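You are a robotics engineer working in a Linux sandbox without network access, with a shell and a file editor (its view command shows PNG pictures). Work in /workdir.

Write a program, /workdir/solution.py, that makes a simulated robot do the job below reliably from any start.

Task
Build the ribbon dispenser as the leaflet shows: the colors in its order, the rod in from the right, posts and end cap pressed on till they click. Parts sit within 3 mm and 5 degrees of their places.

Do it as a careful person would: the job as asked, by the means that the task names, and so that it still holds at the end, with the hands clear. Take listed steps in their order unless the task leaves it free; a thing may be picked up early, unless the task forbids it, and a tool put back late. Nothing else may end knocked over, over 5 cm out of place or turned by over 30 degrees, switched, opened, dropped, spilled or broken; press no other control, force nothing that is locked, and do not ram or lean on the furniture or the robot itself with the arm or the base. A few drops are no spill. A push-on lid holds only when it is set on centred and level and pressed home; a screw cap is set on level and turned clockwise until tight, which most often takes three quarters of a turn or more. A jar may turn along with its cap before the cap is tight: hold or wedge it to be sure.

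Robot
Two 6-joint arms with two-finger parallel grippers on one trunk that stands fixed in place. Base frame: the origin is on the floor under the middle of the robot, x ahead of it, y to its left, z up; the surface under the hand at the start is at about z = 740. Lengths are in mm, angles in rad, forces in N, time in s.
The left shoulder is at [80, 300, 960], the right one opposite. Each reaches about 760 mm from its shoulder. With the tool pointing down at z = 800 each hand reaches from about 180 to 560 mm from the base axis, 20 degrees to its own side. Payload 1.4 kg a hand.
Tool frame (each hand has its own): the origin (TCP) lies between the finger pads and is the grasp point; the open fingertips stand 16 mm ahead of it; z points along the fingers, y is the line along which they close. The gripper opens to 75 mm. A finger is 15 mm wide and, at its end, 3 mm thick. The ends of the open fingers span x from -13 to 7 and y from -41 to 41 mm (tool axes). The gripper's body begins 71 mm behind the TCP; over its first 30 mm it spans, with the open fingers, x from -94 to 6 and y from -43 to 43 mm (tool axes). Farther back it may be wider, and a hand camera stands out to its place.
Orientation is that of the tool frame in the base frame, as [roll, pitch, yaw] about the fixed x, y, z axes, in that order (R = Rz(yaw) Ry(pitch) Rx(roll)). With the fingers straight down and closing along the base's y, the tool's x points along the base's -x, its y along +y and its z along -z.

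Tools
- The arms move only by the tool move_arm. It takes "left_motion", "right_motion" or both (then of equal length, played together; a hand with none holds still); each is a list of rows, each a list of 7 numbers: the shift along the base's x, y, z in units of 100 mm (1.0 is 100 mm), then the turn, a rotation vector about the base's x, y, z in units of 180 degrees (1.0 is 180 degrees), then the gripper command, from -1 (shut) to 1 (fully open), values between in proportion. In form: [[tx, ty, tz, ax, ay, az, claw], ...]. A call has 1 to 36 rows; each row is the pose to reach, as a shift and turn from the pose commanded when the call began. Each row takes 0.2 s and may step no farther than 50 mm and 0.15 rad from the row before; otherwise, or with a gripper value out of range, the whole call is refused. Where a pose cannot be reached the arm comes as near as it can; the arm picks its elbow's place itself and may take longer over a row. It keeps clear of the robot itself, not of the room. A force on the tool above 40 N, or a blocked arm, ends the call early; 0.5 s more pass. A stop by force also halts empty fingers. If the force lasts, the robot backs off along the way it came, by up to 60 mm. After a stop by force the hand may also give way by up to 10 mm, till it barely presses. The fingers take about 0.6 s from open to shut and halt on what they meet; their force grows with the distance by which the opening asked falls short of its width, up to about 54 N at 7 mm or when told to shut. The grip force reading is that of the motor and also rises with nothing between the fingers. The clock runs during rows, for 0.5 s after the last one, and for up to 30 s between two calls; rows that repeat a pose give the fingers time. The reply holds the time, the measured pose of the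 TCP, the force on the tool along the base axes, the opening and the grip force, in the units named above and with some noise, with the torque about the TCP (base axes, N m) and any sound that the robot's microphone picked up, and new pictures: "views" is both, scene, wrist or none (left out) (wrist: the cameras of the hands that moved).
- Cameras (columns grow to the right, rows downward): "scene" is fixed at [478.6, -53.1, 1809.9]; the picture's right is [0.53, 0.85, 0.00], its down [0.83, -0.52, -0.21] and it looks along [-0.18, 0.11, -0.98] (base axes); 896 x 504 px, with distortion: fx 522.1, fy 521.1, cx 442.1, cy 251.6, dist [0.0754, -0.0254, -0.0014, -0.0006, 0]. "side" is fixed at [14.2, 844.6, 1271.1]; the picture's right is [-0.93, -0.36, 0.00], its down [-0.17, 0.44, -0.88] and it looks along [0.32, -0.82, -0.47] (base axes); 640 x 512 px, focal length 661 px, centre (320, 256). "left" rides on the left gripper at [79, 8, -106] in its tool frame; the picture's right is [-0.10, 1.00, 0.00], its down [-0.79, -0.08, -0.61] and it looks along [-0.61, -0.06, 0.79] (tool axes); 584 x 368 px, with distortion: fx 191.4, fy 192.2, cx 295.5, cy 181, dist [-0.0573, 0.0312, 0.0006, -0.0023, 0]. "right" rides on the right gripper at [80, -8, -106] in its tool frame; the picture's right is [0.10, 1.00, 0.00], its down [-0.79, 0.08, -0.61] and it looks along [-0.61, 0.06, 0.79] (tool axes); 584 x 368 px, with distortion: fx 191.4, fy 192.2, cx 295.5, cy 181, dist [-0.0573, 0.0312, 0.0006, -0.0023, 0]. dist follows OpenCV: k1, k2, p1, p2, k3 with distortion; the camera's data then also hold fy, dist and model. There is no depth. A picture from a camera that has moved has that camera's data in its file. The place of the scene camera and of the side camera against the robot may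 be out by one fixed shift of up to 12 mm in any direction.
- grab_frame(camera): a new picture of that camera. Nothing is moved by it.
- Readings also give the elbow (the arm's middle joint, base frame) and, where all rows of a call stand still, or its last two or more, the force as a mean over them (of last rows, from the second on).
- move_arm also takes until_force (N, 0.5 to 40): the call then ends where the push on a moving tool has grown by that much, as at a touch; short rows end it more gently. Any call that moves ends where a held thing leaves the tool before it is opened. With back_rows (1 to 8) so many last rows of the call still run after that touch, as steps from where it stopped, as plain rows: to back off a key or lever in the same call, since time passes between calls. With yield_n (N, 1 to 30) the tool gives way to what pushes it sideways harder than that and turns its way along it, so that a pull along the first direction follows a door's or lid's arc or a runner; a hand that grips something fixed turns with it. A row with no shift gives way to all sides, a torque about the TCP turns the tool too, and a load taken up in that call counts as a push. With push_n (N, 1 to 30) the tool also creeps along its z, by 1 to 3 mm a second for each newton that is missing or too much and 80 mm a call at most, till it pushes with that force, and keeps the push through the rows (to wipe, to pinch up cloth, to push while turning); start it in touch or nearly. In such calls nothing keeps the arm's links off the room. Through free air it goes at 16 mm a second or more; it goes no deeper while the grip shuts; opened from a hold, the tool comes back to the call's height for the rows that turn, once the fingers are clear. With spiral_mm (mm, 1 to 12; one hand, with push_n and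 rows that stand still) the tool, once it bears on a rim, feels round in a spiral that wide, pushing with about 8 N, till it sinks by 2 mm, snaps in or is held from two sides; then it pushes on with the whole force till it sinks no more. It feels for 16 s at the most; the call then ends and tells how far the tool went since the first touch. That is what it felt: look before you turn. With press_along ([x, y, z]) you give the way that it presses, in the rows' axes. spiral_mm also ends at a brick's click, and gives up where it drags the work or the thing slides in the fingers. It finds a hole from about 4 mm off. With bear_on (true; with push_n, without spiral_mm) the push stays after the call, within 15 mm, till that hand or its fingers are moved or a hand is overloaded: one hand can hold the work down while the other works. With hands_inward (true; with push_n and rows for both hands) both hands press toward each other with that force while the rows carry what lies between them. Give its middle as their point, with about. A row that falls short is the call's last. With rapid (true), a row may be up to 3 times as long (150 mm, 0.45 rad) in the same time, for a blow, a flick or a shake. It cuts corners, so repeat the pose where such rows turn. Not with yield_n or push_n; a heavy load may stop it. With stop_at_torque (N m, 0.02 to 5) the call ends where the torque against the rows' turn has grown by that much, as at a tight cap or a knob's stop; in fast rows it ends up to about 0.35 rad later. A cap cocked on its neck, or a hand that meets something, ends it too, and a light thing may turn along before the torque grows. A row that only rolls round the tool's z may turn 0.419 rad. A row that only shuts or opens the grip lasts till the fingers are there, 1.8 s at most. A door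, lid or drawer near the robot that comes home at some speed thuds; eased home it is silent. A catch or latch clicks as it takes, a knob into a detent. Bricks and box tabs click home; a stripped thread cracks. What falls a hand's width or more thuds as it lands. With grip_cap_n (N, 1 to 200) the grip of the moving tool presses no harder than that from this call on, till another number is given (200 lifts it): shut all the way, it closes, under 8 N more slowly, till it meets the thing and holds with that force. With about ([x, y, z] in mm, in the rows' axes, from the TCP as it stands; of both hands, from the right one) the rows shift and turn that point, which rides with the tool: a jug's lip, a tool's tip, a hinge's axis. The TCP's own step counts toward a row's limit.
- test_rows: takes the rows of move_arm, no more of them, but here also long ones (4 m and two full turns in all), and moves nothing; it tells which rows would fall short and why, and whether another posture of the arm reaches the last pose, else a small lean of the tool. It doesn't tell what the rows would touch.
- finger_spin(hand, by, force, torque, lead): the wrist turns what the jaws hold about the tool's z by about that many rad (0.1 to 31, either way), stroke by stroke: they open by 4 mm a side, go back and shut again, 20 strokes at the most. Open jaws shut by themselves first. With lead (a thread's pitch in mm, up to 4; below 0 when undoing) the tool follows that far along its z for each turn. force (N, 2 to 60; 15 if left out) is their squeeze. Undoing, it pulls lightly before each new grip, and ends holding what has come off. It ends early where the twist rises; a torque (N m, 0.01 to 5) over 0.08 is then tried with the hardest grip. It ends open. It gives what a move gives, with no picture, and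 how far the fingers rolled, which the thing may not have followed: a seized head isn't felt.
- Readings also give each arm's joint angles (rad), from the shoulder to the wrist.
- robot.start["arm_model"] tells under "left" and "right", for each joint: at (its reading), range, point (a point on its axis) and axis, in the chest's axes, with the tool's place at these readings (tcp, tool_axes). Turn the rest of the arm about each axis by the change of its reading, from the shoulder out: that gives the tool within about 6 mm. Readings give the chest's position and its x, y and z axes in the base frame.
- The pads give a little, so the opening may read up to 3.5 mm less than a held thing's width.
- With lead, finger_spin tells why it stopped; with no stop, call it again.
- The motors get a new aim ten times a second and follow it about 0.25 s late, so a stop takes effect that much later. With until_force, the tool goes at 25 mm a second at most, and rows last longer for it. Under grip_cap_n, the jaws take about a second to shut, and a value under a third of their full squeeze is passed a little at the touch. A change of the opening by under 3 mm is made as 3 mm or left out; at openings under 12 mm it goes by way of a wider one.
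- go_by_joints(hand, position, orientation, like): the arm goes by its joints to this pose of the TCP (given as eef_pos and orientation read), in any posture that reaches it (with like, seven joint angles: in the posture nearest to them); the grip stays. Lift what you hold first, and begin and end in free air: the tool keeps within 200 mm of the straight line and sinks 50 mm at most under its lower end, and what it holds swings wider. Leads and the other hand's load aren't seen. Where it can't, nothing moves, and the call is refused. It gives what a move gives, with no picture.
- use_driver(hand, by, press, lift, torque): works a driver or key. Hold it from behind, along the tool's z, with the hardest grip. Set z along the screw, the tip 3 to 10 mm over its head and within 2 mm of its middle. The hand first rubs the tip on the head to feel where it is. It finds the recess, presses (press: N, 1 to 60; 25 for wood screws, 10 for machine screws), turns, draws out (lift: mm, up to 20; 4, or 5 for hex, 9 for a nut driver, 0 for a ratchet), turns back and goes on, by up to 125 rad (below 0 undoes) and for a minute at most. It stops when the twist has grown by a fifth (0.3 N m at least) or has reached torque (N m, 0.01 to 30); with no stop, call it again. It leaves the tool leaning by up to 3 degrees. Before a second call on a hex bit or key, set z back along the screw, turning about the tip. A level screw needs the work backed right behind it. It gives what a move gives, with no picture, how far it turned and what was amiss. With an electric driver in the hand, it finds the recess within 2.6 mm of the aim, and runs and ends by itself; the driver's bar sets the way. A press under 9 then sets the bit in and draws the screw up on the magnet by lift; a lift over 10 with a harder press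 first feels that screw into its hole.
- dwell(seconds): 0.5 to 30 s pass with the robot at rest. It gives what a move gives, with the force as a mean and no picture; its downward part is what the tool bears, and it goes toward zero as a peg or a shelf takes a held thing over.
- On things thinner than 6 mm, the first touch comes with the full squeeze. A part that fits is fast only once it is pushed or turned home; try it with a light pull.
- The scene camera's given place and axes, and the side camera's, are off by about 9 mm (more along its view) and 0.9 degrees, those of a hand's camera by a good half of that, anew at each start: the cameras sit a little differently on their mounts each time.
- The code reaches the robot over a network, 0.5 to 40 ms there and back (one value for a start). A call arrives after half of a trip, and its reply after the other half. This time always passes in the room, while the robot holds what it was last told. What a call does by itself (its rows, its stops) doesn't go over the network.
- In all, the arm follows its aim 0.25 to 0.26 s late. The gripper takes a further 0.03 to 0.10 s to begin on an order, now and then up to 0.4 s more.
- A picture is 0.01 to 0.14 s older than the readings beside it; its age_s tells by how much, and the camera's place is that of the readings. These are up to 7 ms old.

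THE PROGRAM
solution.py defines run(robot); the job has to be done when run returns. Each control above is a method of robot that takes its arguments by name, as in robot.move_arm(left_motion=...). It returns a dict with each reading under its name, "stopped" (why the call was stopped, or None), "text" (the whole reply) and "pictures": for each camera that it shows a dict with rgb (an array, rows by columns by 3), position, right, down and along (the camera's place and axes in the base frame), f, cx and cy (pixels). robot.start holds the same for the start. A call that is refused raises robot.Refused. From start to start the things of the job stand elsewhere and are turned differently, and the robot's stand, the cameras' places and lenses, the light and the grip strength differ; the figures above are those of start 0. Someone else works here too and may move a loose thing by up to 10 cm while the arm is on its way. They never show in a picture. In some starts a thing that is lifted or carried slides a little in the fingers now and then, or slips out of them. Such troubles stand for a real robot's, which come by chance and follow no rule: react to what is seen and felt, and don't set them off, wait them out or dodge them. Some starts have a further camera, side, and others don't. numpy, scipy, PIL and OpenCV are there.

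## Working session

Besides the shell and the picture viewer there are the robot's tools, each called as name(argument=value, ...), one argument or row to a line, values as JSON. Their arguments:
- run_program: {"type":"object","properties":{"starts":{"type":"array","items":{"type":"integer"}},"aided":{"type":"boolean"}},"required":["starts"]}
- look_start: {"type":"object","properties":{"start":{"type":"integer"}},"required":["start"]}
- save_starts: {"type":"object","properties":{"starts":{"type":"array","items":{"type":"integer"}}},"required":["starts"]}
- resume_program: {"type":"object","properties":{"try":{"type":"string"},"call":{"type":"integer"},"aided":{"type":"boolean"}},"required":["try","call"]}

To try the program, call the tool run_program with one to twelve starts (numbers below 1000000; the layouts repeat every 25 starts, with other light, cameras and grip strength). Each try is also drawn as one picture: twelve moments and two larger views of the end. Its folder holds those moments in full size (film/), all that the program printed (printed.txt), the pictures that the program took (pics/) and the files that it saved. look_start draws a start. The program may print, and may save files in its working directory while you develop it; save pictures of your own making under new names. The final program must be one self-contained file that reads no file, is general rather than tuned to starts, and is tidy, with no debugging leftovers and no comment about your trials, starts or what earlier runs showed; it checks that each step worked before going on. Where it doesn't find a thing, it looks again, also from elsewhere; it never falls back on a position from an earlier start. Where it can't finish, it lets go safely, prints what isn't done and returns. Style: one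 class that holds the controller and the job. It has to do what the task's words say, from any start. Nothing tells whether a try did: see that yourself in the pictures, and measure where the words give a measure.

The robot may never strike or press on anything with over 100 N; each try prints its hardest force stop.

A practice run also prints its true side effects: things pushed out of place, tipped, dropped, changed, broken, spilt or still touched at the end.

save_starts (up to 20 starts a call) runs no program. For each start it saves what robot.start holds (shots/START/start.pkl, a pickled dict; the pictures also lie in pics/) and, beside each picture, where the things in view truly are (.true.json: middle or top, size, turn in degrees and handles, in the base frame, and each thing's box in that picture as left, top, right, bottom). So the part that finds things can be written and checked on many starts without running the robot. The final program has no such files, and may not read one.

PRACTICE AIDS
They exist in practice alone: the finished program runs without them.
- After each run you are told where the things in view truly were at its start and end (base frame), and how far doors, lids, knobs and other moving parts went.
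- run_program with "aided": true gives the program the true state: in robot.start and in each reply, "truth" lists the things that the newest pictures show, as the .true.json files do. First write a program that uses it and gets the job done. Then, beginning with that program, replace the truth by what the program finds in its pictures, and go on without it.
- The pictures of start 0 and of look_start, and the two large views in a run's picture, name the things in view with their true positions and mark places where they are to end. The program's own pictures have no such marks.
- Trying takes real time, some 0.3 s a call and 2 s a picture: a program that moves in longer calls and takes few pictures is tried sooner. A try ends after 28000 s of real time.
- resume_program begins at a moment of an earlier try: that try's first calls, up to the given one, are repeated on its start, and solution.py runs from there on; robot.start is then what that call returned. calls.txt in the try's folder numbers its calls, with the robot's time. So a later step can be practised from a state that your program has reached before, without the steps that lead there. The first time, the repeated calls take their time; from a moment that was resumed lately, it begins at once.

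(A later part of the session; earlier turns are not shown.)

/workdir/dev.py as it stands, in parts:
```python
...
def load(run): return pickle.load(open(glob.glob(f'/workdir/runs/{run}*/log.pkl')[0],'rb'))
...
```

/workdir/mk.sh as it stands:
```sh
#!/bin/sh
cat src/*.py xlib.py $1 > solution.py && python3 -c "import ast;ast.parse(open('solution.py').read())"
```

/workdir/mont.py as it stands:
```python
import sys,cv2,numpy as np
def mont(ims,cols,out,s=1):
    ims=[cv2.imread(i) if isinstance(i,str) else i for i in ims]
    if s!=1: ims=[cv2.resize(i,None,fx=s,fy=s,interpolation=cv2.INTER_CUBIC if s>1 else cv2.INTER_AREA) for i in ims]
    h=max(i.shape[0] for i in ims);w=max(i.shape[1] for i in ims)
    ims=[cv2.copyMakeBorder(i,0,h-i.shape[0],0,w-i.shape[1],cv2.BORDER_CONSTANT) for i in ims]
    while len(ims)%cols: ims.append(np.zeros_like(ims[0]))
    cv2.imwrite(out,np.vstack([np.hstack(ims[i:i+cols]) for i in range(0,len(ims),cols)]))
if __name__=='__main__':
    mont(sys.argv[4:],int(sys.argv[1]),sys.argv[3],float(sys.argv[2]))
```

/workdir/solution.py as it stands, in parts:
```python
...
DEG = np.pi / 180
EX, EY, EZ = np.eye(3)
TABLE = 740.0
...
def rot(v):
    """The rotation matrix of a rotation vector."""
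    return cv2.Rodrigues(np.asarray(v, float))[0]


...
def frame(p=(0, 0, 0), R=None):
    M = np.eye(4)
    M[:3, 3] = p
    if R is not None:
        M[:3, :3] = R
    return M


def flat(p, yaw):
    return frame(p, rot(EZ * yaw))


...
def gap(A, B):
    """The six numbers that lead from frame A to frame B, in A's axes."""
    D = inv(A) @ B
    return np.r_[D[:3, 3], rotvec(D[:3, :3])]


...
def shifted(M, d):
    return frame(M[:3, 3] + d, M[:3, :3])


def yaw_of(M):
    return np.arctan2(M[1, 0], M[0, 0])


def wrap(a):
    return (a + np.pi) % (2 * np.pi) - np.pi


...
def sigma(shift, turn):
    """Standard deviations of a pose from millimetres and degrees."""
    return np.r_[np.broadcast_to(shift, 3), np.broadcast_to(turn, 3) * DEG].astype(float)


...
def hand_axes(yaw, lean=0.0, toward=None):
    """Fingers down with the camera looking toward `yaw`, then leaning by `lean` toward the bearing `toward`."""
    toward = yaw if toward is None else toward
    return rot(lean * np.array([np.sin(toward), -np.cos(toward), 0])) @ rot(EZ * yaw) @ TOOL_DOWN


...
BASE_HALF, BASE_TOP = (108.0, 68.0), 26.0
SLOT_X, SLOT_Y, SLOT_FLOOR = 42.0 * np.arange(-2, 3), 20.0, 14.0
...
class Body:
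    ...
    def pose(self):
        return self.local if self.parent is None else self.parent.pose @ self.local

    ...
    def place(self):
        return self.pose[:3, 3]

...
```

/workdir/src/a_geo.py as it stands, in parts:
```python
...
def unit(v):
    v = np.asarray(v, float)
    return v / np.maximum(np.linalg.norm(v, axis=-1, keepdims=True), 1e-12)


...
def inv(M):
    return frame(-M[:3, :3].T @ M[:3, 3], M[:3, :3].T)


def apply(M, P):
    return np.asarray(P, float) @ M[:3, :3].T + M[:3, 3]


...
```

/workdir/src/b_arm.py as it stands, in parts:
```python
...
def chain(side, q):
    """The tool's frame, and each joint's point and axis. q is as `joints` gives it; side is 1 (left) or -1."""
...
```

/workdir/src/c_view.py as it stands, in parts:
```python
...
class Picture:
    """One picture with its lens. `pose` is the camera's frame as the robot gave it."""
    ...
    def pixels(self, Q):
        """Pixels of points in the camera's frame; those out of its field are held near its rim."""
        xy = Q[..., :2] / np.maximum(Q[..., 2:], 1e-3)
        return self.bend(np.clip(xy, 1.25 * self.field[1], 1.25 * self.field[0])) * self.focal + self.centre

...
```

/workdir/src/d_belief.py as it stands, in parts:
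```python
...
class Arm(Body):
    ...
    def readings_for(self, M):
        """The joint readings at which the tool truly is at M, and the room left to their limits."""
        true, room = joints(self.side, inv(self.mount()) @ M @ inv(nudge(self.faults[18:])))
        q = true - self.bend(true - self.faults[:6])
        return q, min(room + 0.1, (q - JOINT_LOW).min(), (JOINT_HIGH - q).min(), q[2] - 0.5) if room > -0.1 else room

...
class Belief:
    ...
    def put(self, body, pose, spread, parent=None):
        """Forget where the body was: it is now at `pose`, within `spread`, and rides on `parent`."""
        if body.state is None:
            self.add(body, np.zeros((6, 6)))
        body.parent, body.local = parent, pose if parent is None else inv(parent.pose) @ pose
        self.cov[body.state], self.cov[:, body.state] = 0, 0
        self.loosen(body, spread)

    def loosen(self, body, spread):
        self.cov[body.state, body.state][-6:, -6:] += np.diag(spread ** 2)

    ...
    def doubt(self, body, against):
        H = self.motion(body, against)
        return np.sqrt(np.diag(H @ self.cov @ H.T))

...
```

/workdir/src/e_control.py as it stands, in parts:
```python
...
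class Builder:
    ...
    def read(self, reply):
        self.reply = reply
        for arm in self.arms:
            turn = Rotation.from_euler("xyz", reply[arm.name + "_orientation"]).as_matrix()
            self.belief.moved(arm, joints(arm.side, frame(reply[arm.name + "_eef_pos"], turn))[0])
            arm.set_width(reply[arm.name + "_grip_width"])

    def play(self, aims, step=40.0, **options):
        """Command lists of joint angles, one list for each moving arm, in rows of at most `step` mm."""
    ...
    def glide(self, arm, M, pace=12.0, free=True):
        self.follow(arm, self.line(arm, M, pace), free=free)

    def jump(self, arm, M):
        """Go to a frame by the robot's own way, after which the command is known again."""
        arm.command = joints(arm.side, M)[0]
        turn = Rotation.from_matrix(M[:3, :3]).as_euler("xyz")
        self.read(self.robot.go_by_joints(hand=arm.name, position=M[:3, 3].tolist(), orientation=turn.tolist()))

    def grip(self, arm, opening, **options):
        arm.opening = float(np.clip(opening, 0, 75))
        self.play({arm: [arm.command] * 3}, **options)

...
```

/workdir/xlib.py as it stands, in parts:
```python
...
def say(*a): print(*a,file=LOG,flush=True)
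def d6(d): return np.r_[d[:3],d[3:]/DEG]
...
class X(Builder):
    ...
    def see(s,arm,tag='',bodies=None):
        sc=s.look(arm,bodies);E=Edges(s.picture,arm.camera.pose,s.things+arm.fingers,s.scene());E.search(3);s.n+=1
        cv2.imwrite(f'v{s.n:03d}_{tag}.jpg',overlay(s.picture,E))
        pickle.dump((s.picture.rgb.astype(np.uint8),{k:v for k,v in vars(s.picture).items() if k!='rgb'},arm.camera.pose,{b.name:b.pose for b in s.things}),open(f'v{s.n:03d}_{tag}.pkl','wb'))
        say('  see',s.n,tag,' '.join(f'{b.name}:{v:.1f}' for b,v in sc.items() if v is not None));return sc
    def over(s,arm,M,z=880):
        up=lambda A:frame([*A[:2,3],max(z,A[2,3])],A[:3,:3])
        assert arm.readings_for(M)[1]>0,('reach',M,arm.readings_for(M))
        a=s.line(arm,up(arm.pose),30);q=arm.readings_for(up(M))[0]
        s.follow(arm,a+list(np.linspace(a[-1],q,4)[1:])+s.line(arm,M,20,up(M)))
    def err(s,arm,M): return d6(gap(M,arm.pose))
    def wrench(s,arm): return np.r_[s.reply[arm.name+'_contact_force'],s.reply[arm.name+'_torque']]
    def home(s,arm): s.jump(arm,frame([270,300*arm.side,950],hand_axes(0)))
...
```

run_program(
  starts=[2],
  aided=true,
)

```text
start 2: the program ran to its end; ended at 118 s after 61 calls; force stops 0; side effects: none; picture: runs/005_start2/film.png
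truly, at the start (base frame, mm): dispenser base middle [420.0, -26.0, 758.0], turned -28.0 degrees; white divider middle [353.0, 377.0, 779.0], turned -103.0 degrees; white divider middle [343.0, 332.0, 779.0], turned -103.0 degrees; white divider middle [332.0, 288.0, 779.0], turned -103.0 degrees; white divider middle [322.0, 243.0, 779.0], turned -103.0 degrees; white divider middle [312.0, 198.0, 779.0], turned -103.0 degrees; pink ribbon spool middle [438.0, 230.0, 776.0], turned -13.0 degrees; green ribbon spool middle [424.0, 168.0, 776.0], turned -13.0 degrees; yellow ribbon spool middle [467.0, 355.0, 776.0], turned -13.0 degrees; purple ribbon spool middle [453.0, 293.0, 776.0], turned -13.0 degrees; spool rod middle [515.0, -312.0, 764.0], turned 176.0 degrees; dark guide bar middle [450.0, -306.0, 760.0], turned -94.0 degrees; rod end cap middle [369.0, -375.0, 759.0], turned -5.0 degrees; brass guide post middle [381.0, -220.0, 763.0], turned 86.0 degrees; brass guide post middle [361.0, -285.0, 756.0], turned 5.0 degrees; spool board middle [386.0, 275.0, 750.0], turned -103.0 degrees
truly, at the end (base frame, mm): dispenser base middle [420.0, -26.0, 758.0], turned -28.0 degrees; white divider middle [353.0, 377.0, 779.0], turned -103.0 degrees; white divider middle [343.0, 332.0, 779.0], turned -103.0 degrees; white divider middle [332.0, 288.0, 779.0], turned -103.0 degrees; white divider middle [322.0, 243.0, 779.0], turned -103.0 degrees; white divider middle [312.0, 198.0, 779.0], turned -103.0 degrees; pink ribbon spool middle [438.0, 230.0, 776.0], turned -13.0 degrees; green ribbon spool middle [424.0, 168.0, 776.0], turned -13.0 degrees; yellow ribbon spool middle [467.0, 355.0, 776.0], turned -13.0 degrees; purple ribbon spool middle [453.0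, 293.0, 776.0], turned -13.0 degrees; spool rod middle [515.0, -312.0, 764.0], turned 176.0 degrees; dark guide bar middle [450.0, -306.0, 760.0], turned -94.0 degrees; rod end cap middle [369.0, -375.0, 759.0], turned -5.0 degrees; brass guide post middle [381.0, -220.0, 763.0], turned 86.0 degrees; brass guide post middle [361.0, -285.0, 756.0], turned 5.0 degrees; spool board middle [386.0, 275.0, 750.0], turned -103.0 degrees
x.over(a,shifted(M,[0,0,15]));x.see(a,'touch');x.glide(a,M)
                                                                                       ~~~~~~^^^^^^^^^^^^^^^^^^^^^^^
  File "solution.py", line 843, in over
    assert arm.readings_for(M)[1]>0,('reach',M,arm.readings_for(M))
           ^^^^^^^^^^^^^^^^^^^^^^^^
AssertionError: ('reach', array([[ -1.  ,   0.  ,   0.  , 397.79],
       [  0.  ,   1.  ,   0.  , -67.98],
       [  0.  ,   0.  ,  -1.  , 805.05],
       [  0.  ,   0.  ,   0.  ,   1.  ]]), (array([-0.76,  1.35,  0.33,  1.46, -0.03, -0.8 ]), np.float64(-0.20931507340385075)))
```

```bash
cd /workdir/runs/005_start2 && grep -v "^  File\|^    " log.txt | head -60; cd /workdir; cat > zoom.py <<'EOF'
from dev import *
def loadv(f):
    rgb,v,cam,W=pickle.load(open(f,'rb'));p=Picture.__new__(Picture);vars(p).update(v);p.rgb=rgb.astype(np.float32);return p,cam,W
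def zoom(f,point,half,px=380,gamma=1):
    p,cam,W=loadv(f);X=apply(inv(cam),point(W));z=unit(X);x=unit(np.cross([0,1,0],z));y=np.cross(z,x)
    g=np.linspace(-half,half,px);P=X+g[None,:,None]*x+g[:,None,None]*y
    im=cv2.remap(p.rgb,p.pixels(P).astype(np.float32),None,cv2.INTER_CUBIC).clip(0,255)[...,::-1]
    return (255*(im/255)**gamma).astype(np.uint8)
if __name__=='__main__':
    fs=sorted(glob.glob('runs/005*/v*.pkl'));ims=[]
    for f in fs:
        t=f.split('_')[-1][:-4]
        if t=='close': ims+=[zoom(f,lambda W:apply(W['base'],[0,20,26]),65)]
        if t in('p0','p1','cap'): ims.append(zoom(f,lambda W:W[t][:3,3],24))
    mont(ims,3,'tmp/a.png')
EOF
rm -f tmp/a.png; python3 zoom.py
```

```text
  see 1 home base:0.9 rb:0.8 sb:0.8 d0:0.8 d1:0.9 d2:0.9 d3:0.9 d4:0.9 yellow:0.8 purple:0.8 pink:0.8 green:0.8 rod:0.8 bar:0.9 p0:0.9 p1:0.3
  see 2 home base:0.9 rb:0.8 sb:0.9 d4:1.0 purple:0.6 pink:0.8 green:0.7 rod:0.8 bar:0.9 cap:0.9 p0:0.9 p1:0.1
  see 3 cal base:0.9 rb:0.9 sb:0.9 purple:0.6 pink:0.7 green:0.7 rod:0.8 bar:0.8 p0:1.0
  see 4 cal base:0.8 rb:0.9 rod:0.8 bar:0.7 cap:0.9 p0:0.9 p1:0.3
rep 1 [ 0.6   3.99  5.17 -3.87  0.98  1.75] [1.34 1.22 2.85]
rep 1 [ 2.01 -3.6  -7.04  0.78 -2.95 -3.07] [-2.54 -1.61 -2.66]
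rep 1 [  3.27   4.78 -13.     2.63  -0.15   0.37] [-2.6  -1.25 -0.46]
rep 1 [ 3.48  3.49 -4.    4.44 -0.46  1.83] [-0.04  0.76  0.68]
rep 1 [  4.62   6.23 -21.69   9.62  -3.47   2.61] [-3.31 -1.85 -1.8 ]
rep 1 [-0.08  5.01 -0.4  -5.29  1.92  4.07] [0.01 0.02 2.24]
rep 3 [ 1.52  5.52  5.11 -1.69 -5.66  6.75] [2.76 1.14 3.23]
rep 3 [  1.47   7.   -10.47   8.15  -2.81   6.49] [ 0.14 -0.05  0.64]
rep 3 [ 0.6   2.14 -1.4   7.81 -3.01  4.03] [1.75 1.1  0.47]
rep 3 [ 2.58  0.35  3.5  -1.3  -1.94  2.13] [1.05 0.87 1.05]
rep 3 [-1.02  2.28 -3.42  5.15 -0.36  1.34] [0.89 0.06 0.21]
rep 3 [-1.23  0.33  2.29  0.19 -1.58  0.34] [1.51 0.11 0.62]
rep 6 [ 0.81  1.32 -4.83  7.91 -7.45  4.83] [ 1.35 -0.37 -0.67]
rep 6 [ 0.82 -0.73  6.26 -2.12 -4.15  6.05] [2.1  0.59 0.98]
rep 6 [ 1.75  2.94  0.88  4.68 -6.05  5.1 ] [2.45 0.65 1.16]
rep 6 [-0.69  0.6  -2.3   4.72 -1.29 -1.1 ] [ 0.91 -0.18 -0.28]
rep 6 [ 1.56  8.19 -5.55  6.72 -5.09  3.81] [2.01 0.17 2.01]
rep 6 [-0.1   0.64  0.39  2.99 -0.34  1.26] [1.3  0.43 0.35]
  see 5 close base:0.8 rb:0.8 rod:0.8 bar:0.9
  see 6 close base:0.9 rb:0.9 sb:0.9 green:0.6 rod:0.6 bar:0.8 p0:0.9
  see 7 close base:0.8 sb:0.9 d3:0.6 d4:0.8 green:0.9
  see 8 cal base:0.8 rb:0.9 sb:0.9 pink:0.8 green:0.7 rod:0.8 bar:0.8 p0:0.9
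  see 9 cal base:0.8 rb:0.9 sb:0.8 d0:0.7 d2:0.7 d3:0.6 d4:0.6 pink:0.4 green:0.6
  see 10 p0 base:0.9 rb:0.9 rod:0.7 bar:0.9 cap:0.9 p0:0.9 p1:0.2
  see 11 p0 base:0.8 rb:0.9 sb:0.8 d0:0.5 d4:0.9 rod:0.8 bar:0.9 p0:0.9 p1:0.1
  see 12 p1 base:0.9 rb:0.9 rod:0.7 bar:0.9 cap:0.9 p0:0.8 p1:0.2
  see 13 p1 base:0.8 rb:0.8 sb:0.8 d0:0.9 d4:0.6 rod:0.7 bar:0.9 cap:0.6 p0:0.9 p1:0.1
  see 14 cap rb:0.8 rod:0.7 bar:0.9 cap:0.9 p1:0.2
  see 15 cap base:0.8 rb:0.9 sb:0.7 d0:0.8 d4:0.6 rod:0.7 bar:0.9 cap:0.8 p1:0.1
Traceback (most recent call last):
AssertionError: ('reach', array([[ -1.  ,   0.  ,   0.  , 397.79],

time_s: 118.3
left_eef_pos: [271.1, 300.0, 949.9]
left_orientation: [3.133, -0.005, -3.138]
left_contact_force: [1.3, -1.0, 0.3]
left_mean force: [0.38, -0.08, 0.26]
left_torque: [0.01, 0.04, -0.01]
left_grip_width: 0.0
left_grip_force: 41.2
left_joint angles: [0.005, -0.052, 0.0, 1.997, 1.203, 1.58, 0.007]
left_elbow: [66.0, 300.1, 1224.0]
right_eef_pos: [271.8, -299.2, 949.8]
right_orientation: [3.14, 0.0, 3.138]
right_contact_force: [0.2, -0.4, 0.4]
right_mean force: [0.32, 0.08, 0.27]
right_torque: [-0.06, 0.01, 0.0]
right_grip_width: 75.0
right_grip_force: 0.1
right_joint angles: [0.002, -0.054, 0.0, 1.998, 1.197, 1.569, 0.003]
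right_elbow: [66.2, -299.8, 1224.1]
left joints allow a turn about the tool's z of: [2.094, -2.094]
chest position: [-0.2, 0.2, 960.1]
chest axes: [[1.0, 0.0, 0.0], [0.0, 1.0, 0.0], [0.0, 0.0, 1.0]]
```

View /workdir/tmp/a.png

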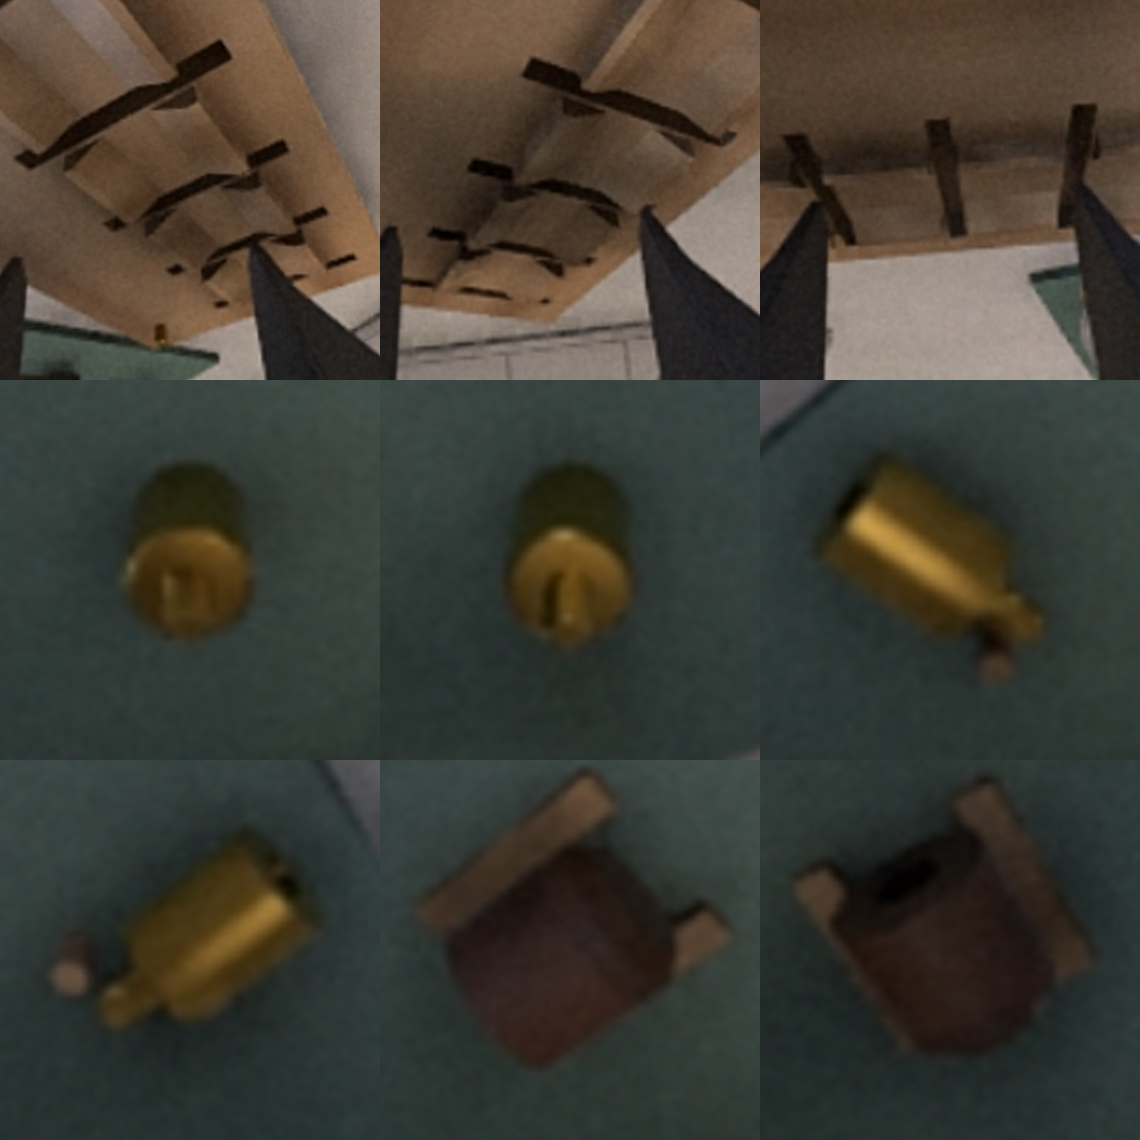

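```bash
cd /workdir
cat > x2.py <<'EOF'
def main(x):
    L,R=x.arms;W=x.W;base=W['base'];B=x.belief
    for a in x.arms: x.home(a);x.see(a,'home')
    for a in(R,L):
        for yaw,lean in((0,15),(-50*a.side,25)):
            x.over(a,frame(base.place+[20,40*a.side,110],hand_axes(yaw*DEG,lean*DEG)));x.see(a,'cal')
        if a is R: x.over(a,frame([330,200*a.side,900],hand_axes(0)));x.home(a)
    a=L;p=apply(base.pose,[-40,-48,26]);x.grip(a,0);M=frame(p+[0,0,16+8],hand_axes(0,10*DEG));x.over(a,shifted(M,[0,0,15]));x.see(a,'touch');x.glide(a,M)
    D=[]
    def rec(t):
        D.append((a.q.copy(),a.command.copy(),x.wrench(a)));say(t,(a.place-p).round(2),'lag',(a.command-a.q)*1000,'F',x.wrench(a))
    l0=a.command-a.q
    def cmd(d,r=(0,0,0)):
        T=shifted(M,d);T[:3,:3]=rot(r)@T[:3,:3];x.play({a:[a.readings_for(T)[0]+l0]*4});rec(str(d)+str(r))
    for z in(2,4,6,8,10,12,15,18,22,26,30,35):
        cmd([0,0,-z])
        if abs(x.wrench(a)[2])>18:break
    x.see(a,'pressed')
    for d in([3,0],[-3,0],[0,3],[0,-3],[0,6],[0,-6]): cmd(d+[-z])
    for r in([.03,0,0],[-.03,0,0],[0,.03,0],[0,-.03,0]): cmd([0,0,-z],r)
    cmd([0,0,10]);pickle.dump(D,open('stiff.pkl','wb'))
    x.grip(a,48);x.over(a,shifted(M,[0,0,60]));x.see(a,'b')
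    byaw=yaw_of(base.pose);turn=wrap(-np.pi/2-byaw);say('turn',turn/DEG)
    yaw=wrap(byaw+np.pi/2)
    G=lambda:frame(apply(base.pose,[-21,5,26+16+1.]),hand_axes(yaw,5*DEG))
    x.over(a,shifted(G(),[0,0,15]));x.see(a,'b');x.glide(a,G(),5);say('at',x.err(a,G()));x.see(a,'b');x.grip(a,0);say('width',a.width,x.reply['left_grip_force']);x.see(a,'b')
    rel=inv(base.pose)@a.pose;B.put(base,base.pose,sigma(1,1),a);a.held=base
    goal=flat([370,30,TABLE],-np.pi/2);say(a.readings_for(goal@rel))
    x.glide(a,goal@rel,10,False);say('turned',x.err(a,goal@rel),x.wrench(a),a.width);x.see(a,'t');say(d6(gap(goal,base.pose)))
    x.grip(a,48);a.held=None;B.put(base,flat([*base.place[:2],TABLE],yaw_of(base.pose)),sigma((3,3,.1),(.03,.03,2)));x.glide(a,shifted(a.pose,[0,0,60]));x.see(a,'t');say(d6(gap(goal,base.pose)))
    # divider
    d=W['d4'];G=lambda:d.pose@frame([0,2,22],hand_axes(np.pi/2,15*DEG))
    x.grip(a,26);x.over(a,shifted(G(),[0,0,35]));x.see(a,'d');x.glide(a,G(),8);say('at',x.err(a,G()));x.see(a,'d');x.grip(a,0);say('width',a.width,x.reply['left_grip_force'])
    def snap(b):
        M=inv(a.pose)@b.pose;n=M[:3,0];t=EY*np.sign(n[1]);M[:3,:3]=rot(np.cross(n,t))@M[:3,:3];M[1,3]=0;return a.pose@M
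    B.put(d,snap(d),sigma((.5,1,1),(1,.5,.5)),a);a.held=d;x.glide(a,shifted(a.pose,[0,0,60]),8);x.see(a,'held');say('in hand',d6(gap(np.eye(4),inv(d.local))))
    def goal(k,off): return base.pose@frame([SLOT_X[k]+off[0],SLOT_Y+off[1],BASE_TOP+31+off[2]])
    tool=lambda g:g@inv(d.local)
    rel=lambda k:d6(gap(goal(k,(0,0,0)),d.pose))
    bot=lambda k:apply(inv(goal(k,(0,0,-31))),apply(d.pose,[0,0,-31]))
    x.over(a,tool(goal(2,(0,0,25))));x.see(a,'held')
    x.over(R,frame(base.place+[-20,-90,45],hand_axes(80*DEG,35*DEG)));x.see(R,'obs');say(rel(2),B.doubt(d,base))
    x.glide(a,tool(goal(2,(0,0,5))),5);x.see(a,'held');say(rel(2));x.see(R,'obs');say(rel(2),B.doubt(d,base))
    for off in[(0,0),(0,0),(1,0),(-1,0),(0,1),(0,-1),(2,0),(-2,0),(0,2),(0,-2),(3,0),(0,3),(0,0),(0,0)]:
        x.glide(a,tool(goal(2,(*off,4))),5);b0=bot(2)
        x.glide(a,tool(goal(2,(*off,-1.5))),2,False);b1=bot(2)
        x.glide(a,tool(goal(2,(*off,-8))),2,False);b2=bot(2)
        say(off,b0,b1,b2,rel(2)[3:],x.wrench(a)[:3])
        B.loosen(base,sigma((1,1,0),(0,0,.5)));x.see(R,'in',[base,d]);say('   ',bot(2))
        x.glide(a,tool(goal(2,(0,0,10))),4,False);B.loosen(base,sigma((1,1,0),(0,0,.5)));B.loosen(d,sigma(.2,.3));x.see(a,'out',[base,d])
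    x.glide(a,tool(goal(2,(0,0,3))),5)
    r=x.robot.move_arm(left_motion=[[0,0,0,0,0,0,-1]]*3,push_n=8,spiral_mm=4,press_along=[0,0,-1],views='none');say(r['text']);x.read(r);say(bot(2))
    B.loosen(base,sigma((2,2,0),(0,0,1)));B.loosen(d,sigma(1,1));x.see(R,'in',[base,d]);say('   ',bot(2),rel(2))
    r=x.robot.move_arm(left_motion=[[0,0,0,0,0,0,-.5]]*4+[[0,0,.1*k,0,0,0,-.5] for k in range(1,7)],views='none');x.read(r);say(a.place)
    B.put(d,goal(2,(0,0,-12)),sigma((1,1,3),2),base);a.held=None;x.see(R,'end');say(d.local)
EOF
./mk.sh x2.py
```

```text
(no output)
```

run_program(
  starts=[0],
  aided=true,
)

```text
start 0: the program ran to its end; ended at 59 s after 45 calls; force stops 0; side effects: none; picture: runs/006_start0/film.png
truly, at the start (base frame, mm): dispenser base middle [324.0, 21.0, 758.0], turned -7.0 degrees; white divider middle [262.0, 417.0, 779.0], turned -79.0 degrees; white divider middle [271.0, 371.0, 779.0], turned -79.0 degrees; white divider middle [280.0, 326.0, 779.0], turned -79.0 degrees; white divider middle [289.0, 281.0, 779.0], turned -79.0 degrees; white divider middle [298.0, 236.0, 779.0], turned -79.0 degrees; pink ribbon spool middle [400.0, 318.0, 776.0], turned 11.0 degrees; green ribbon spool middle [413.0, 255.0, 776.0], turned 11.0 degrees; yellow ribbon spool middle [375.0, 443.0, 776.0], turned 11.0 degrees; purple ribbon spool middle [388.0, 380.0, 776.0], turned 11.0 degrees; spool rod middle [441.0, -265.0, 764.0], turned -174.0 degrees; dark guide bar middle [375.0, -270.0, 760.0], turned -84.0 degrees; rod end cap middle [307.0, -352.0, 759.0], turned 6.0 degrees; brass guide post middle [273.0, -201.0, 756.0], turned 145.0 degrees; brass guide post middle [306.0, -282.0, 756.0], turned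 -117.0 degrees; spool board middle [334.0, 337.0, 750.0], turned -79.0 degrees
truly, at the end (base frame, mm): dispenser base middle [324.0, 21.0, 758.0], turned -7.0 degrees; white divider middle [262.0, 417.0, 779.0], turned -79.0 degrees; white divider middle [271.0, 371.0, 779.0], turned -79.0 degrees; white divider middle [280.0, 326.0, 779.0], turned -79.0 degrees; white divider middle [289.0, 281.0, 779.0], turned -79.0 degrees; white divider middle [298.0, 236.0, 779.0], turned -79.0 degrees; pink ribbon spool middle [400.0, 318.0, 776.0], turned 11.0 degrees; green ribbon spool middle [413.0, 255.0, 776.0], turned 11.0 degrees; yellow ribbon spool middle [375.0, 443.0, 776.0], turned 11.0 degrees; purple ribbon spool middle [388.0, 380.0, 776.0], turned 11.0 degrees; spool rod middle [441.0, -265.0, 764.0], turned -174.0 degrees; dark guide bar middle [375.0, -270.0, 760.0], turned -84.0 degrees; rod end cap middle [307.0, -352.0, 759.0], turned 6.0 degrees; brass guide post middle [273.0, -201.0, 756.0], turned 145.0 degrees; brass guide post middle [306.0, -282.0, 756.0], turned -117.0 degrees; rod board middle [370.0, -271.0, 752.0], turned -84.0 degrees
));x.see(a,'b');x.glide(a,G(),5);say('at',x.err(a,G()));x.see(a,'b');x.grip(a,0);say('width',a.width,x.reply['left_grip_force']);x.see(a,'b')
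    ~~~~~~^^^^^^^^^^^^^^^^^^^^^^^^^
  File "solution.py", line 843, in over
    assert arm.readings_for(M)[1]>0,('reach',M,arm.readings_for(M))
           ^^^^^^^^^^^^^^^^^^^^^^^^
AssertionError: ('reach', array([[ -0.13,  -0.99,   0.01, 303.25],
       [ -0.99,   0.13,   0.09,  28.82],
       [ -0.09,   0.  ,  -1.  , 797.97],
       [  0.  ,   0.  ,   0.  ,   1.  ]]), (array([-0.8 ,  0.47,  1.98,  0.7 ,  0.07, -2.28]), np.float64(-0.1860467744121621)))
```

```bash
cd /workdir/runs/006* && grep -v "^  see" log.txt | head -120
```

```text
[0, 0, -2](0, 0, 0) [-1.07  0.53 21.76] lag [-1.29 12.09  2.18 -7.09 10.91  2.27] F [ 0.3   0.4   1.1  -0.01 -0.01 -0.04]
[0, 0, -4](0, 0, 0) [-0.61  0.19 19.95] lag [-1.56 11.23  4.64 -8.11 10.09  1.99] F [-0.2   0.9  -0.4  -0.03  0.    0.02]
[0, 0, -6](0, 0, 0) [-0.01 -0.12 17.14] lag [-1.51  8.51  5.59 -5.24  8.41  1.7 ] F [ 0.8  -0.2   1.    0.02  0.06  0.04]
[0, 0, -8](0, 0, 0) [ 0.28 -1.15 16.08] lag [-0.47 10.62  6.46 -4.14  8.41  4.01] F [ 0.4   0.1  -0.4  -0.01 -0.03 -0.04]
[0, 0, -10](0, 0, 0) [ 0.21 -0.88 14.58] lag [-1.52 12.55  5.49 -5.    8.52  2.95] F [ 0.1   0.    4.1   0.01  0.05 -0.01]
[0, 0, -12](0, 0, 0) [ 0.26 -0.91 14.58] lag [ -1.22  16.68   7.91 -11.51   8.52   2.87] F [ 0.4   0.9   4.4   0.02  0.04 -0.03]
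[0, 0, -15](0, 0, 0) [ 0.28 -0.86 14.28] lag [ -1.49  22.67  10.45 -19.97   8.57   2.5 ] F [-0.3   0.1   4.2   0.    0.03 -0.01]
[0, 0, -18](0, 0, 0) [ 0.35 -0.85 14.08] lag [ -1.86  28.78  13.29 -28.84   8.65   1.95] F [-1.1   1.2   7.2   0.05  0.03 -0.02]
[0, 0, -22](0, 0, 0) [ 0.35 -0.85 14.08] lag [ -1.55  37.75  16.95 -41.45   8.64   1.98] F [-1.5   0.7   6.3   0.02  0.01 -0.01]
[0, 0, -26](0, 0, 0) [ 0.35 -0.85 14.08] lag [ -1.64  46.87  20.36 -53.97   8.65   1.9 ] F [-0.4   0.2   7.    0.03  0.06  0.01]
[0, 0, -30](0, 0, 0) [ 0.35 -0.85 14.08] lag [ -1.73  56.13  23.53 -66.39   8.66   1.81] F [-0.6   0.6   6.7   0.    0.04  0.01]
[0, 0, -35](0, 0, 0) [ 0.35 -0.85 14.08] lag [ -1.83  67.93  27.15 -81.8    8.67   1.7 ] F [-0.6   0.7   7.7   0.04  0.03 -0.03]
[3, 0, -35](0, 0, 0) [ 0.15 -0.26 14.58] lag [  1.21  75.75  15.61 -79.41  10.04   6.95] F [-1.5   1.1   7.8   0.02  0.07  0.01]
[-3, 0, -35](0, 0, 0) [ 0.01 -0.29 14.67] lag [ -8.2   66.39  33.19 -85.93  11.06  -5.5 ] F [-1.    1.7   6.7   0.    0.06  0.05]
[0, 3, -35](0, 0, 0) [ 0.5   0.11 14.67] lag [ -2.13  63.81  37.92 -88.44  13.78  -4.45] F [0.5  0.   4.3  0.04 0.05 0.05]
[0, -3, -35](0, 0, 0) [ 0.44 -0.39 14.54] lag [ -6.27  73.24  18.99 -83.7   13.72 -11.47] F [-0.7   1.6   6.    0.01  0.02 -0.04]
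[0, 6, -35](0, 0, 0) [ 0.49  0.07 14.48] lag [  1.66  62.34  41.28 -81.91  13.22  -0.86] F [-0.8  -0.5   7.3   0.05  0.03  0.04]
[0, -6, -35](0, 0, 0) [ 0.71 -1.11 14.57] lag [ -8.24  70.19  22.64 -94.32  13.46 -15.73] F [-0.9   1.8   5.9   0.04  0.07  0.  ]
[0, 0, -35][0.03, 0, 0] [ 0.66 -1.03 14.64] lag [ -9.89  70.2   23.09 -74.01  29.23 -12.61] F [-0.6  -0.3   7.7   0.01  0.08 -0.04]
[0, 0, -35][-0.03, 0, 0] [ 0.45 -0.11 14.19] lag [ -3.8   68.27  30.61 -88.07   3.07 -10.48] F [-1.3   0.4   6.8   0.07  0.02 -0.01]
[0, 0, -35][0, 0.03, 0] [ 0.8  -0.23 14.35] lag [ -1.02  76.3   12.37 -65.67   4.1   -7.05] F [-1.4   0.5   6.6   0.    0.04  0.02]
[0, 0, -35][0, -0.03, 0] [ 0.72 -0.14 14.27] lag [ -15.51   57.65   46.14 -103.06   47.57  -20.66] F [-0.4   0.2   9.    0.01  0.07 -0.03]
[0, 0, 10](0, 0, 0) [-3.06  6.25 40.86] lag [-12.66  23.41  14.92 -56.14  21.86 -16.59] F [ 0.4   0.   -0.6  -0.02  0.    0.01]
turn -82.52857173377046
Traceback (most recent call last):
  File "solution.py", line 851, in run
    try: x.setup();main(x)
                   ~~~~^^^
  File "solution.py", line 878, in main
    x.over(a,shifted(G(),[0,0,15]));x.see(a,'b');x.glide(a,G(),5);say('at',x.err(a,G()));x.see(a,'b');x.grip(a,0);say('width',a.width,x.reply['left_grip_force']);x.see(a,'b')
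    ~~~~~~^^^^^^^^^^^^^^^^^^^^^^^^^
  File "solution.py", line 843, in over
    assert arm.readings_for(M)[1]>0,('reach',M,arm.readings_for(M))
           ^^^^^^^^^^^^^^^^^^^^^^^^
AssertionError: ('reach', array([[ -0.13,  -0.99,   0.01, 303.25],
       [ -0.99,   0.13,   0.09,  28.82],
       [ -0.09,   0.  ,  -1.  , 797.97],
       [  0.  ,   0.  ,   0.  ,   1.  ]]), (array([-0.8 ,  0.47,  1.98,  0.7 ,  0.07, -2.28]), np.float64(-0.1860467744121621)))

time_s: 58.8
left_eef_pos: [277.4, -31.3, 871.5]
left_orientation: [-3.084, 0.194, -3.094]
left_contact_force: [0.3, 0.3, 0.8]
left_torque: [-0.01, -0.01, -0.02]
left_grip_width: 48.4
left_grip_force: 0.0
left_joint angles: [0.953, 0.483, 0.0, 1.639, 0.864, 1.702, 0.984]
left_elbow: [143.0, 184.0, 1193.9]
right_eef_pos: [273.0, -299.3, 950.2]
right_orientation: [-3.138, 0.007, 3.14]
right_contact_force: [0.2, -0.2, 0.7]
right_torque: [-0.01, -0.03, 0.01]
right_grip_width: 75.0
right_grip_force: 0.0
right_joint angles: [0.003, -0.056, 0.0, 1.997, 1.194, 1.574, 0.005]
right_elbow: [65.0, -300.1, 1224.1]
left joints allow a turn about the tool's z of: [3.142, -1.047]
chest position: [-0.1, -0.1, 959.9]
chest axes: [[1.0, 0.0, 0.0], [0.0, 1.0, 0.0], [0.0, 0.0, 1.0]]
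```

```bash
cd /workdir/runs/006* && ls; sed -n 18,45p calls.txt | cut -c1-400
```

```text
calls.txt
film
film.png
log.txt
pics
printed.txt
solution.py
stiff.pkl
v001_home.jpg
v001_home.pkl
v002_home.jpg
v002_home.pkl
v003_cal.jpg
v003_cal.pkl
v004_cal.jpg
v004_cal.pkl
v005_cal.jpg
v005_cal.pkl
v006_cal.jpg
v006_cal.pkl
v007_touch.jpg
v007_touch.pkl
v008_pressed.jpg
v008_pressed.pkl
v009_b.jpg
v009_b.pkl
18 27.1 s move_arm
19 28.4 s move_arm
20 29.7 s move_arm
21 31.0 s move_arm
22 32.3 s move_arm
23 33.6 s move_arm
24 35.0 s move_arm
25 36.3 s move_arm
26 37.6 s move_arm
27 38.3 s move_arm
28 39.0 s move_arm
29 39.8 s move_arm
30 40.5 s move_arm
31 40.5 s grab_frame
32 42.0 s move_arm
33 42.7 s move_arm
34 44.0 s move_arm
35 45.3 s move_arm
36 46.6 s move_arm
37 48.0 s move_arm
38 49.3 s move_arm
39 50.6 s move_arm
40 51.9 s move_arm
41 53.2 s move_arm
42 54.7 s move_arm
43 56.2 s move_arm
44 58.8 s move_arm
45 58.8 s grab_frame
```

```bash
cd /workdir && cat > x3.py <<'EOF'
def main(x):
    L,R=x.arms;W=x.W;base=W['base'];B=x.belief
    for a in x.arms: x.home(a);x.see(a,'home')
    a=L;p=apply(base.pose,[-40,-48,26]);x.grip(a,0);M=frame(p+[0,0,14.5+3],hand_axes(0,10*DEG));x.over(a,shifted(M,[0,0,15]));x.see(a,'touch')
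    keys=('time_s','left_','right_','chest')
    D=[]
    def raw(tag,zs,**kw):
        t=x.reply['time_s'];r=x.robot.move_arm(left_motion=[([0,0,z/100] if np.isscalar(z) else list(np.array(z)/100))+[0,0,0,-1] for z in zs],views='none',**kw);x.read(r)
        say(tag,zs if len(zs)<7 else (zs[0],zs[-1],len(zs)),kw,'dt %.1f'%(r['time_s']-t),(a.place-p).round(2),'dq',((a.q-q0)*1000).round(0),'F',x.wrench(a)[:3],r.get('left_mean force'),'|',r['stopped'],'|',[l for l in r['text'].split('\n') if not l.startswith(keys)])
    def reset():
        nonlocal q0
        x.jump(a,shifted(chain(1,a.readings_for(M)[0])[0],[0,0,30]));x.glide(a,M,8);q0=a.q.copy();say('reset',(a.place-p).round(2),(a.command-a.q)*1000)
    q0=None
    for depth in(6,10,14,20,30,45):
        reset();n=depth//2
        raw('push',list(np.linspace(0,-depth,n+1)[1:])+[-depth]*3);raw('hold',[0]*3);raw('hold',[0]*3);raw('back',list(np.linspace(0,depth,n+1)[1:])+[depth]*2);raw('up',[10,20,20]);raw('down',[-7,-14,-20,-20])
    for depth in(20,35):
        reset();raw('fast',[-depth/2,-depth,-depth,-depth]);raw('back',[depth/2,depth,depth]);raw('up',[10,20,20]);raw('down',[-7,-14,-20,-20])
    reset();raw('there and back',[-5,-10,-15,-20,-25,-25,-25,-12,0,0]);raw('up',[10,20,20]);raw('down',[-7,-14,-20,-20])
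    for f in(5,15,28):
        reset();raw('pushn',[0]*12,push_n=f,press_along=[0,0,-1]);raw('hold',[0]*3);raw('hold',[0]*3);raw('up',[10,20,20]);raw('down',[-7,-14,-20,-20])
    reset();raw('until',[-3,-6,-9,-12,-15,-18],until_force=3);raw('hold',[0]*3);raw('up',[10,20,20]);raw('down',[-7,-14,-20,-20])
    reset();raw('bear',[0]*12,push_n=15,press_along=[0,0,-1],bear_on=True);r=x.robot.dwell(seconds=1);say(r['left_contact_force']);raw('up',[10,20,20])
    x.jump(a,shifted(M,[0,0,80]))
EOF
./mk.sh x3.py
```

```text
(no output)
```

run_program(
  starts=[0],
  aided=true,
)

```text
start 0: the program ran to its end; ended at 137 s after 105 calls; force stops 0; side effects: none; picture: runs/007_start0/film.png
truly, at the start (base frame, mm): dispenser base middle [324.0, 21.0, 758.0], turned -7.0 degrees; white divider middle [262.0, 417.0, 779.0], turned -79.0 degrees; white divider middle [271.0, 371.0, 779.0], turned -79.0 degrees; white divider middle [280.0, 326.0, 779.0], turned -79.0 degrees; white divider middle [289.0, 281.0, 779.0], turned -79.0 degrees; white divider middle [298.0, 236.0, 779.0], turned -79.0 degrees; pink ribbon spool middle [400.0, 318.0, 776.0], turned 11.0 degrees; green ribbon spool middle [413.0, 255.0, 776.0], turned 11.0 degrees; yellow ribbon spool middle [375.0, 443.0, 776.0], turned 11.0 degrees; purple ribbon spool middle [388.0, 380.0, 776.0], turned 11.0 degrees; spool rod middle [441.0, -265.0, 764.0], turned -174.0 degrees; dark guide bar middle [375.0, -270.0, 760.0], turned -84.0 degrees; rod end cap middle [307.0, -352.0, 759.0], turned 6.0 degrees; brass guide post middle [273.0, -201.0, 756.0], turned 145.0 degrees; brass guide post middle [306.0, -282.0, 756.0], turned -117.0 degrees; spool board middle [334.0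, 337.0, 750.0], turned -79.0 degrees
truly, at the end (base frame, mm): dispenser base middle [324.0, 21.0, 758.0], turned -7.0 degrees; white divider middle [262.0, 417.0, 779.0], turned -79.0 degrees; white divider middle [271.0, 371.0, 779.0], turned -79.0 degrees; white divider middle [280.0, 326.0, 779.0], turned -79.0 degrees; white divider middle [289.0, 281.0, 779.0], turned -79.0 degrees; white divider middle [298.0, 236.0, 779.0], turned -79.0 degrees; pink ribbon spool middle [400.0, 318.0, 776.0], turned 11.0 degrees; green ribbon spool middle [413.0, 255.0, 776.0], turned 11.0 degrees; yellow ribbon spool middle [375.0, 443.0, 776.0], turned 11.0 degrees; purple ribbon spool middle [388.0, 380.0, 776.0], turned 11.0 degrees; spool rod middle [441.0, -265.0, 764.0], turned -174.0 degrees; dark guide bar middle [375.0, -270.0, 760.0], turned -84.0 degrees; rod end cap middle [307.0, -352.0, 759.0], turned 6.0 degrees; brass guide post middle [273.0, -201.0, 756.0], turned 145.0 degrees; brass guide post middle [306.0, -282.0, 756.0], turned -117.0 degrees; rod board middle [370.0, -271.0, 752.0], turned -84.0 degrees
```

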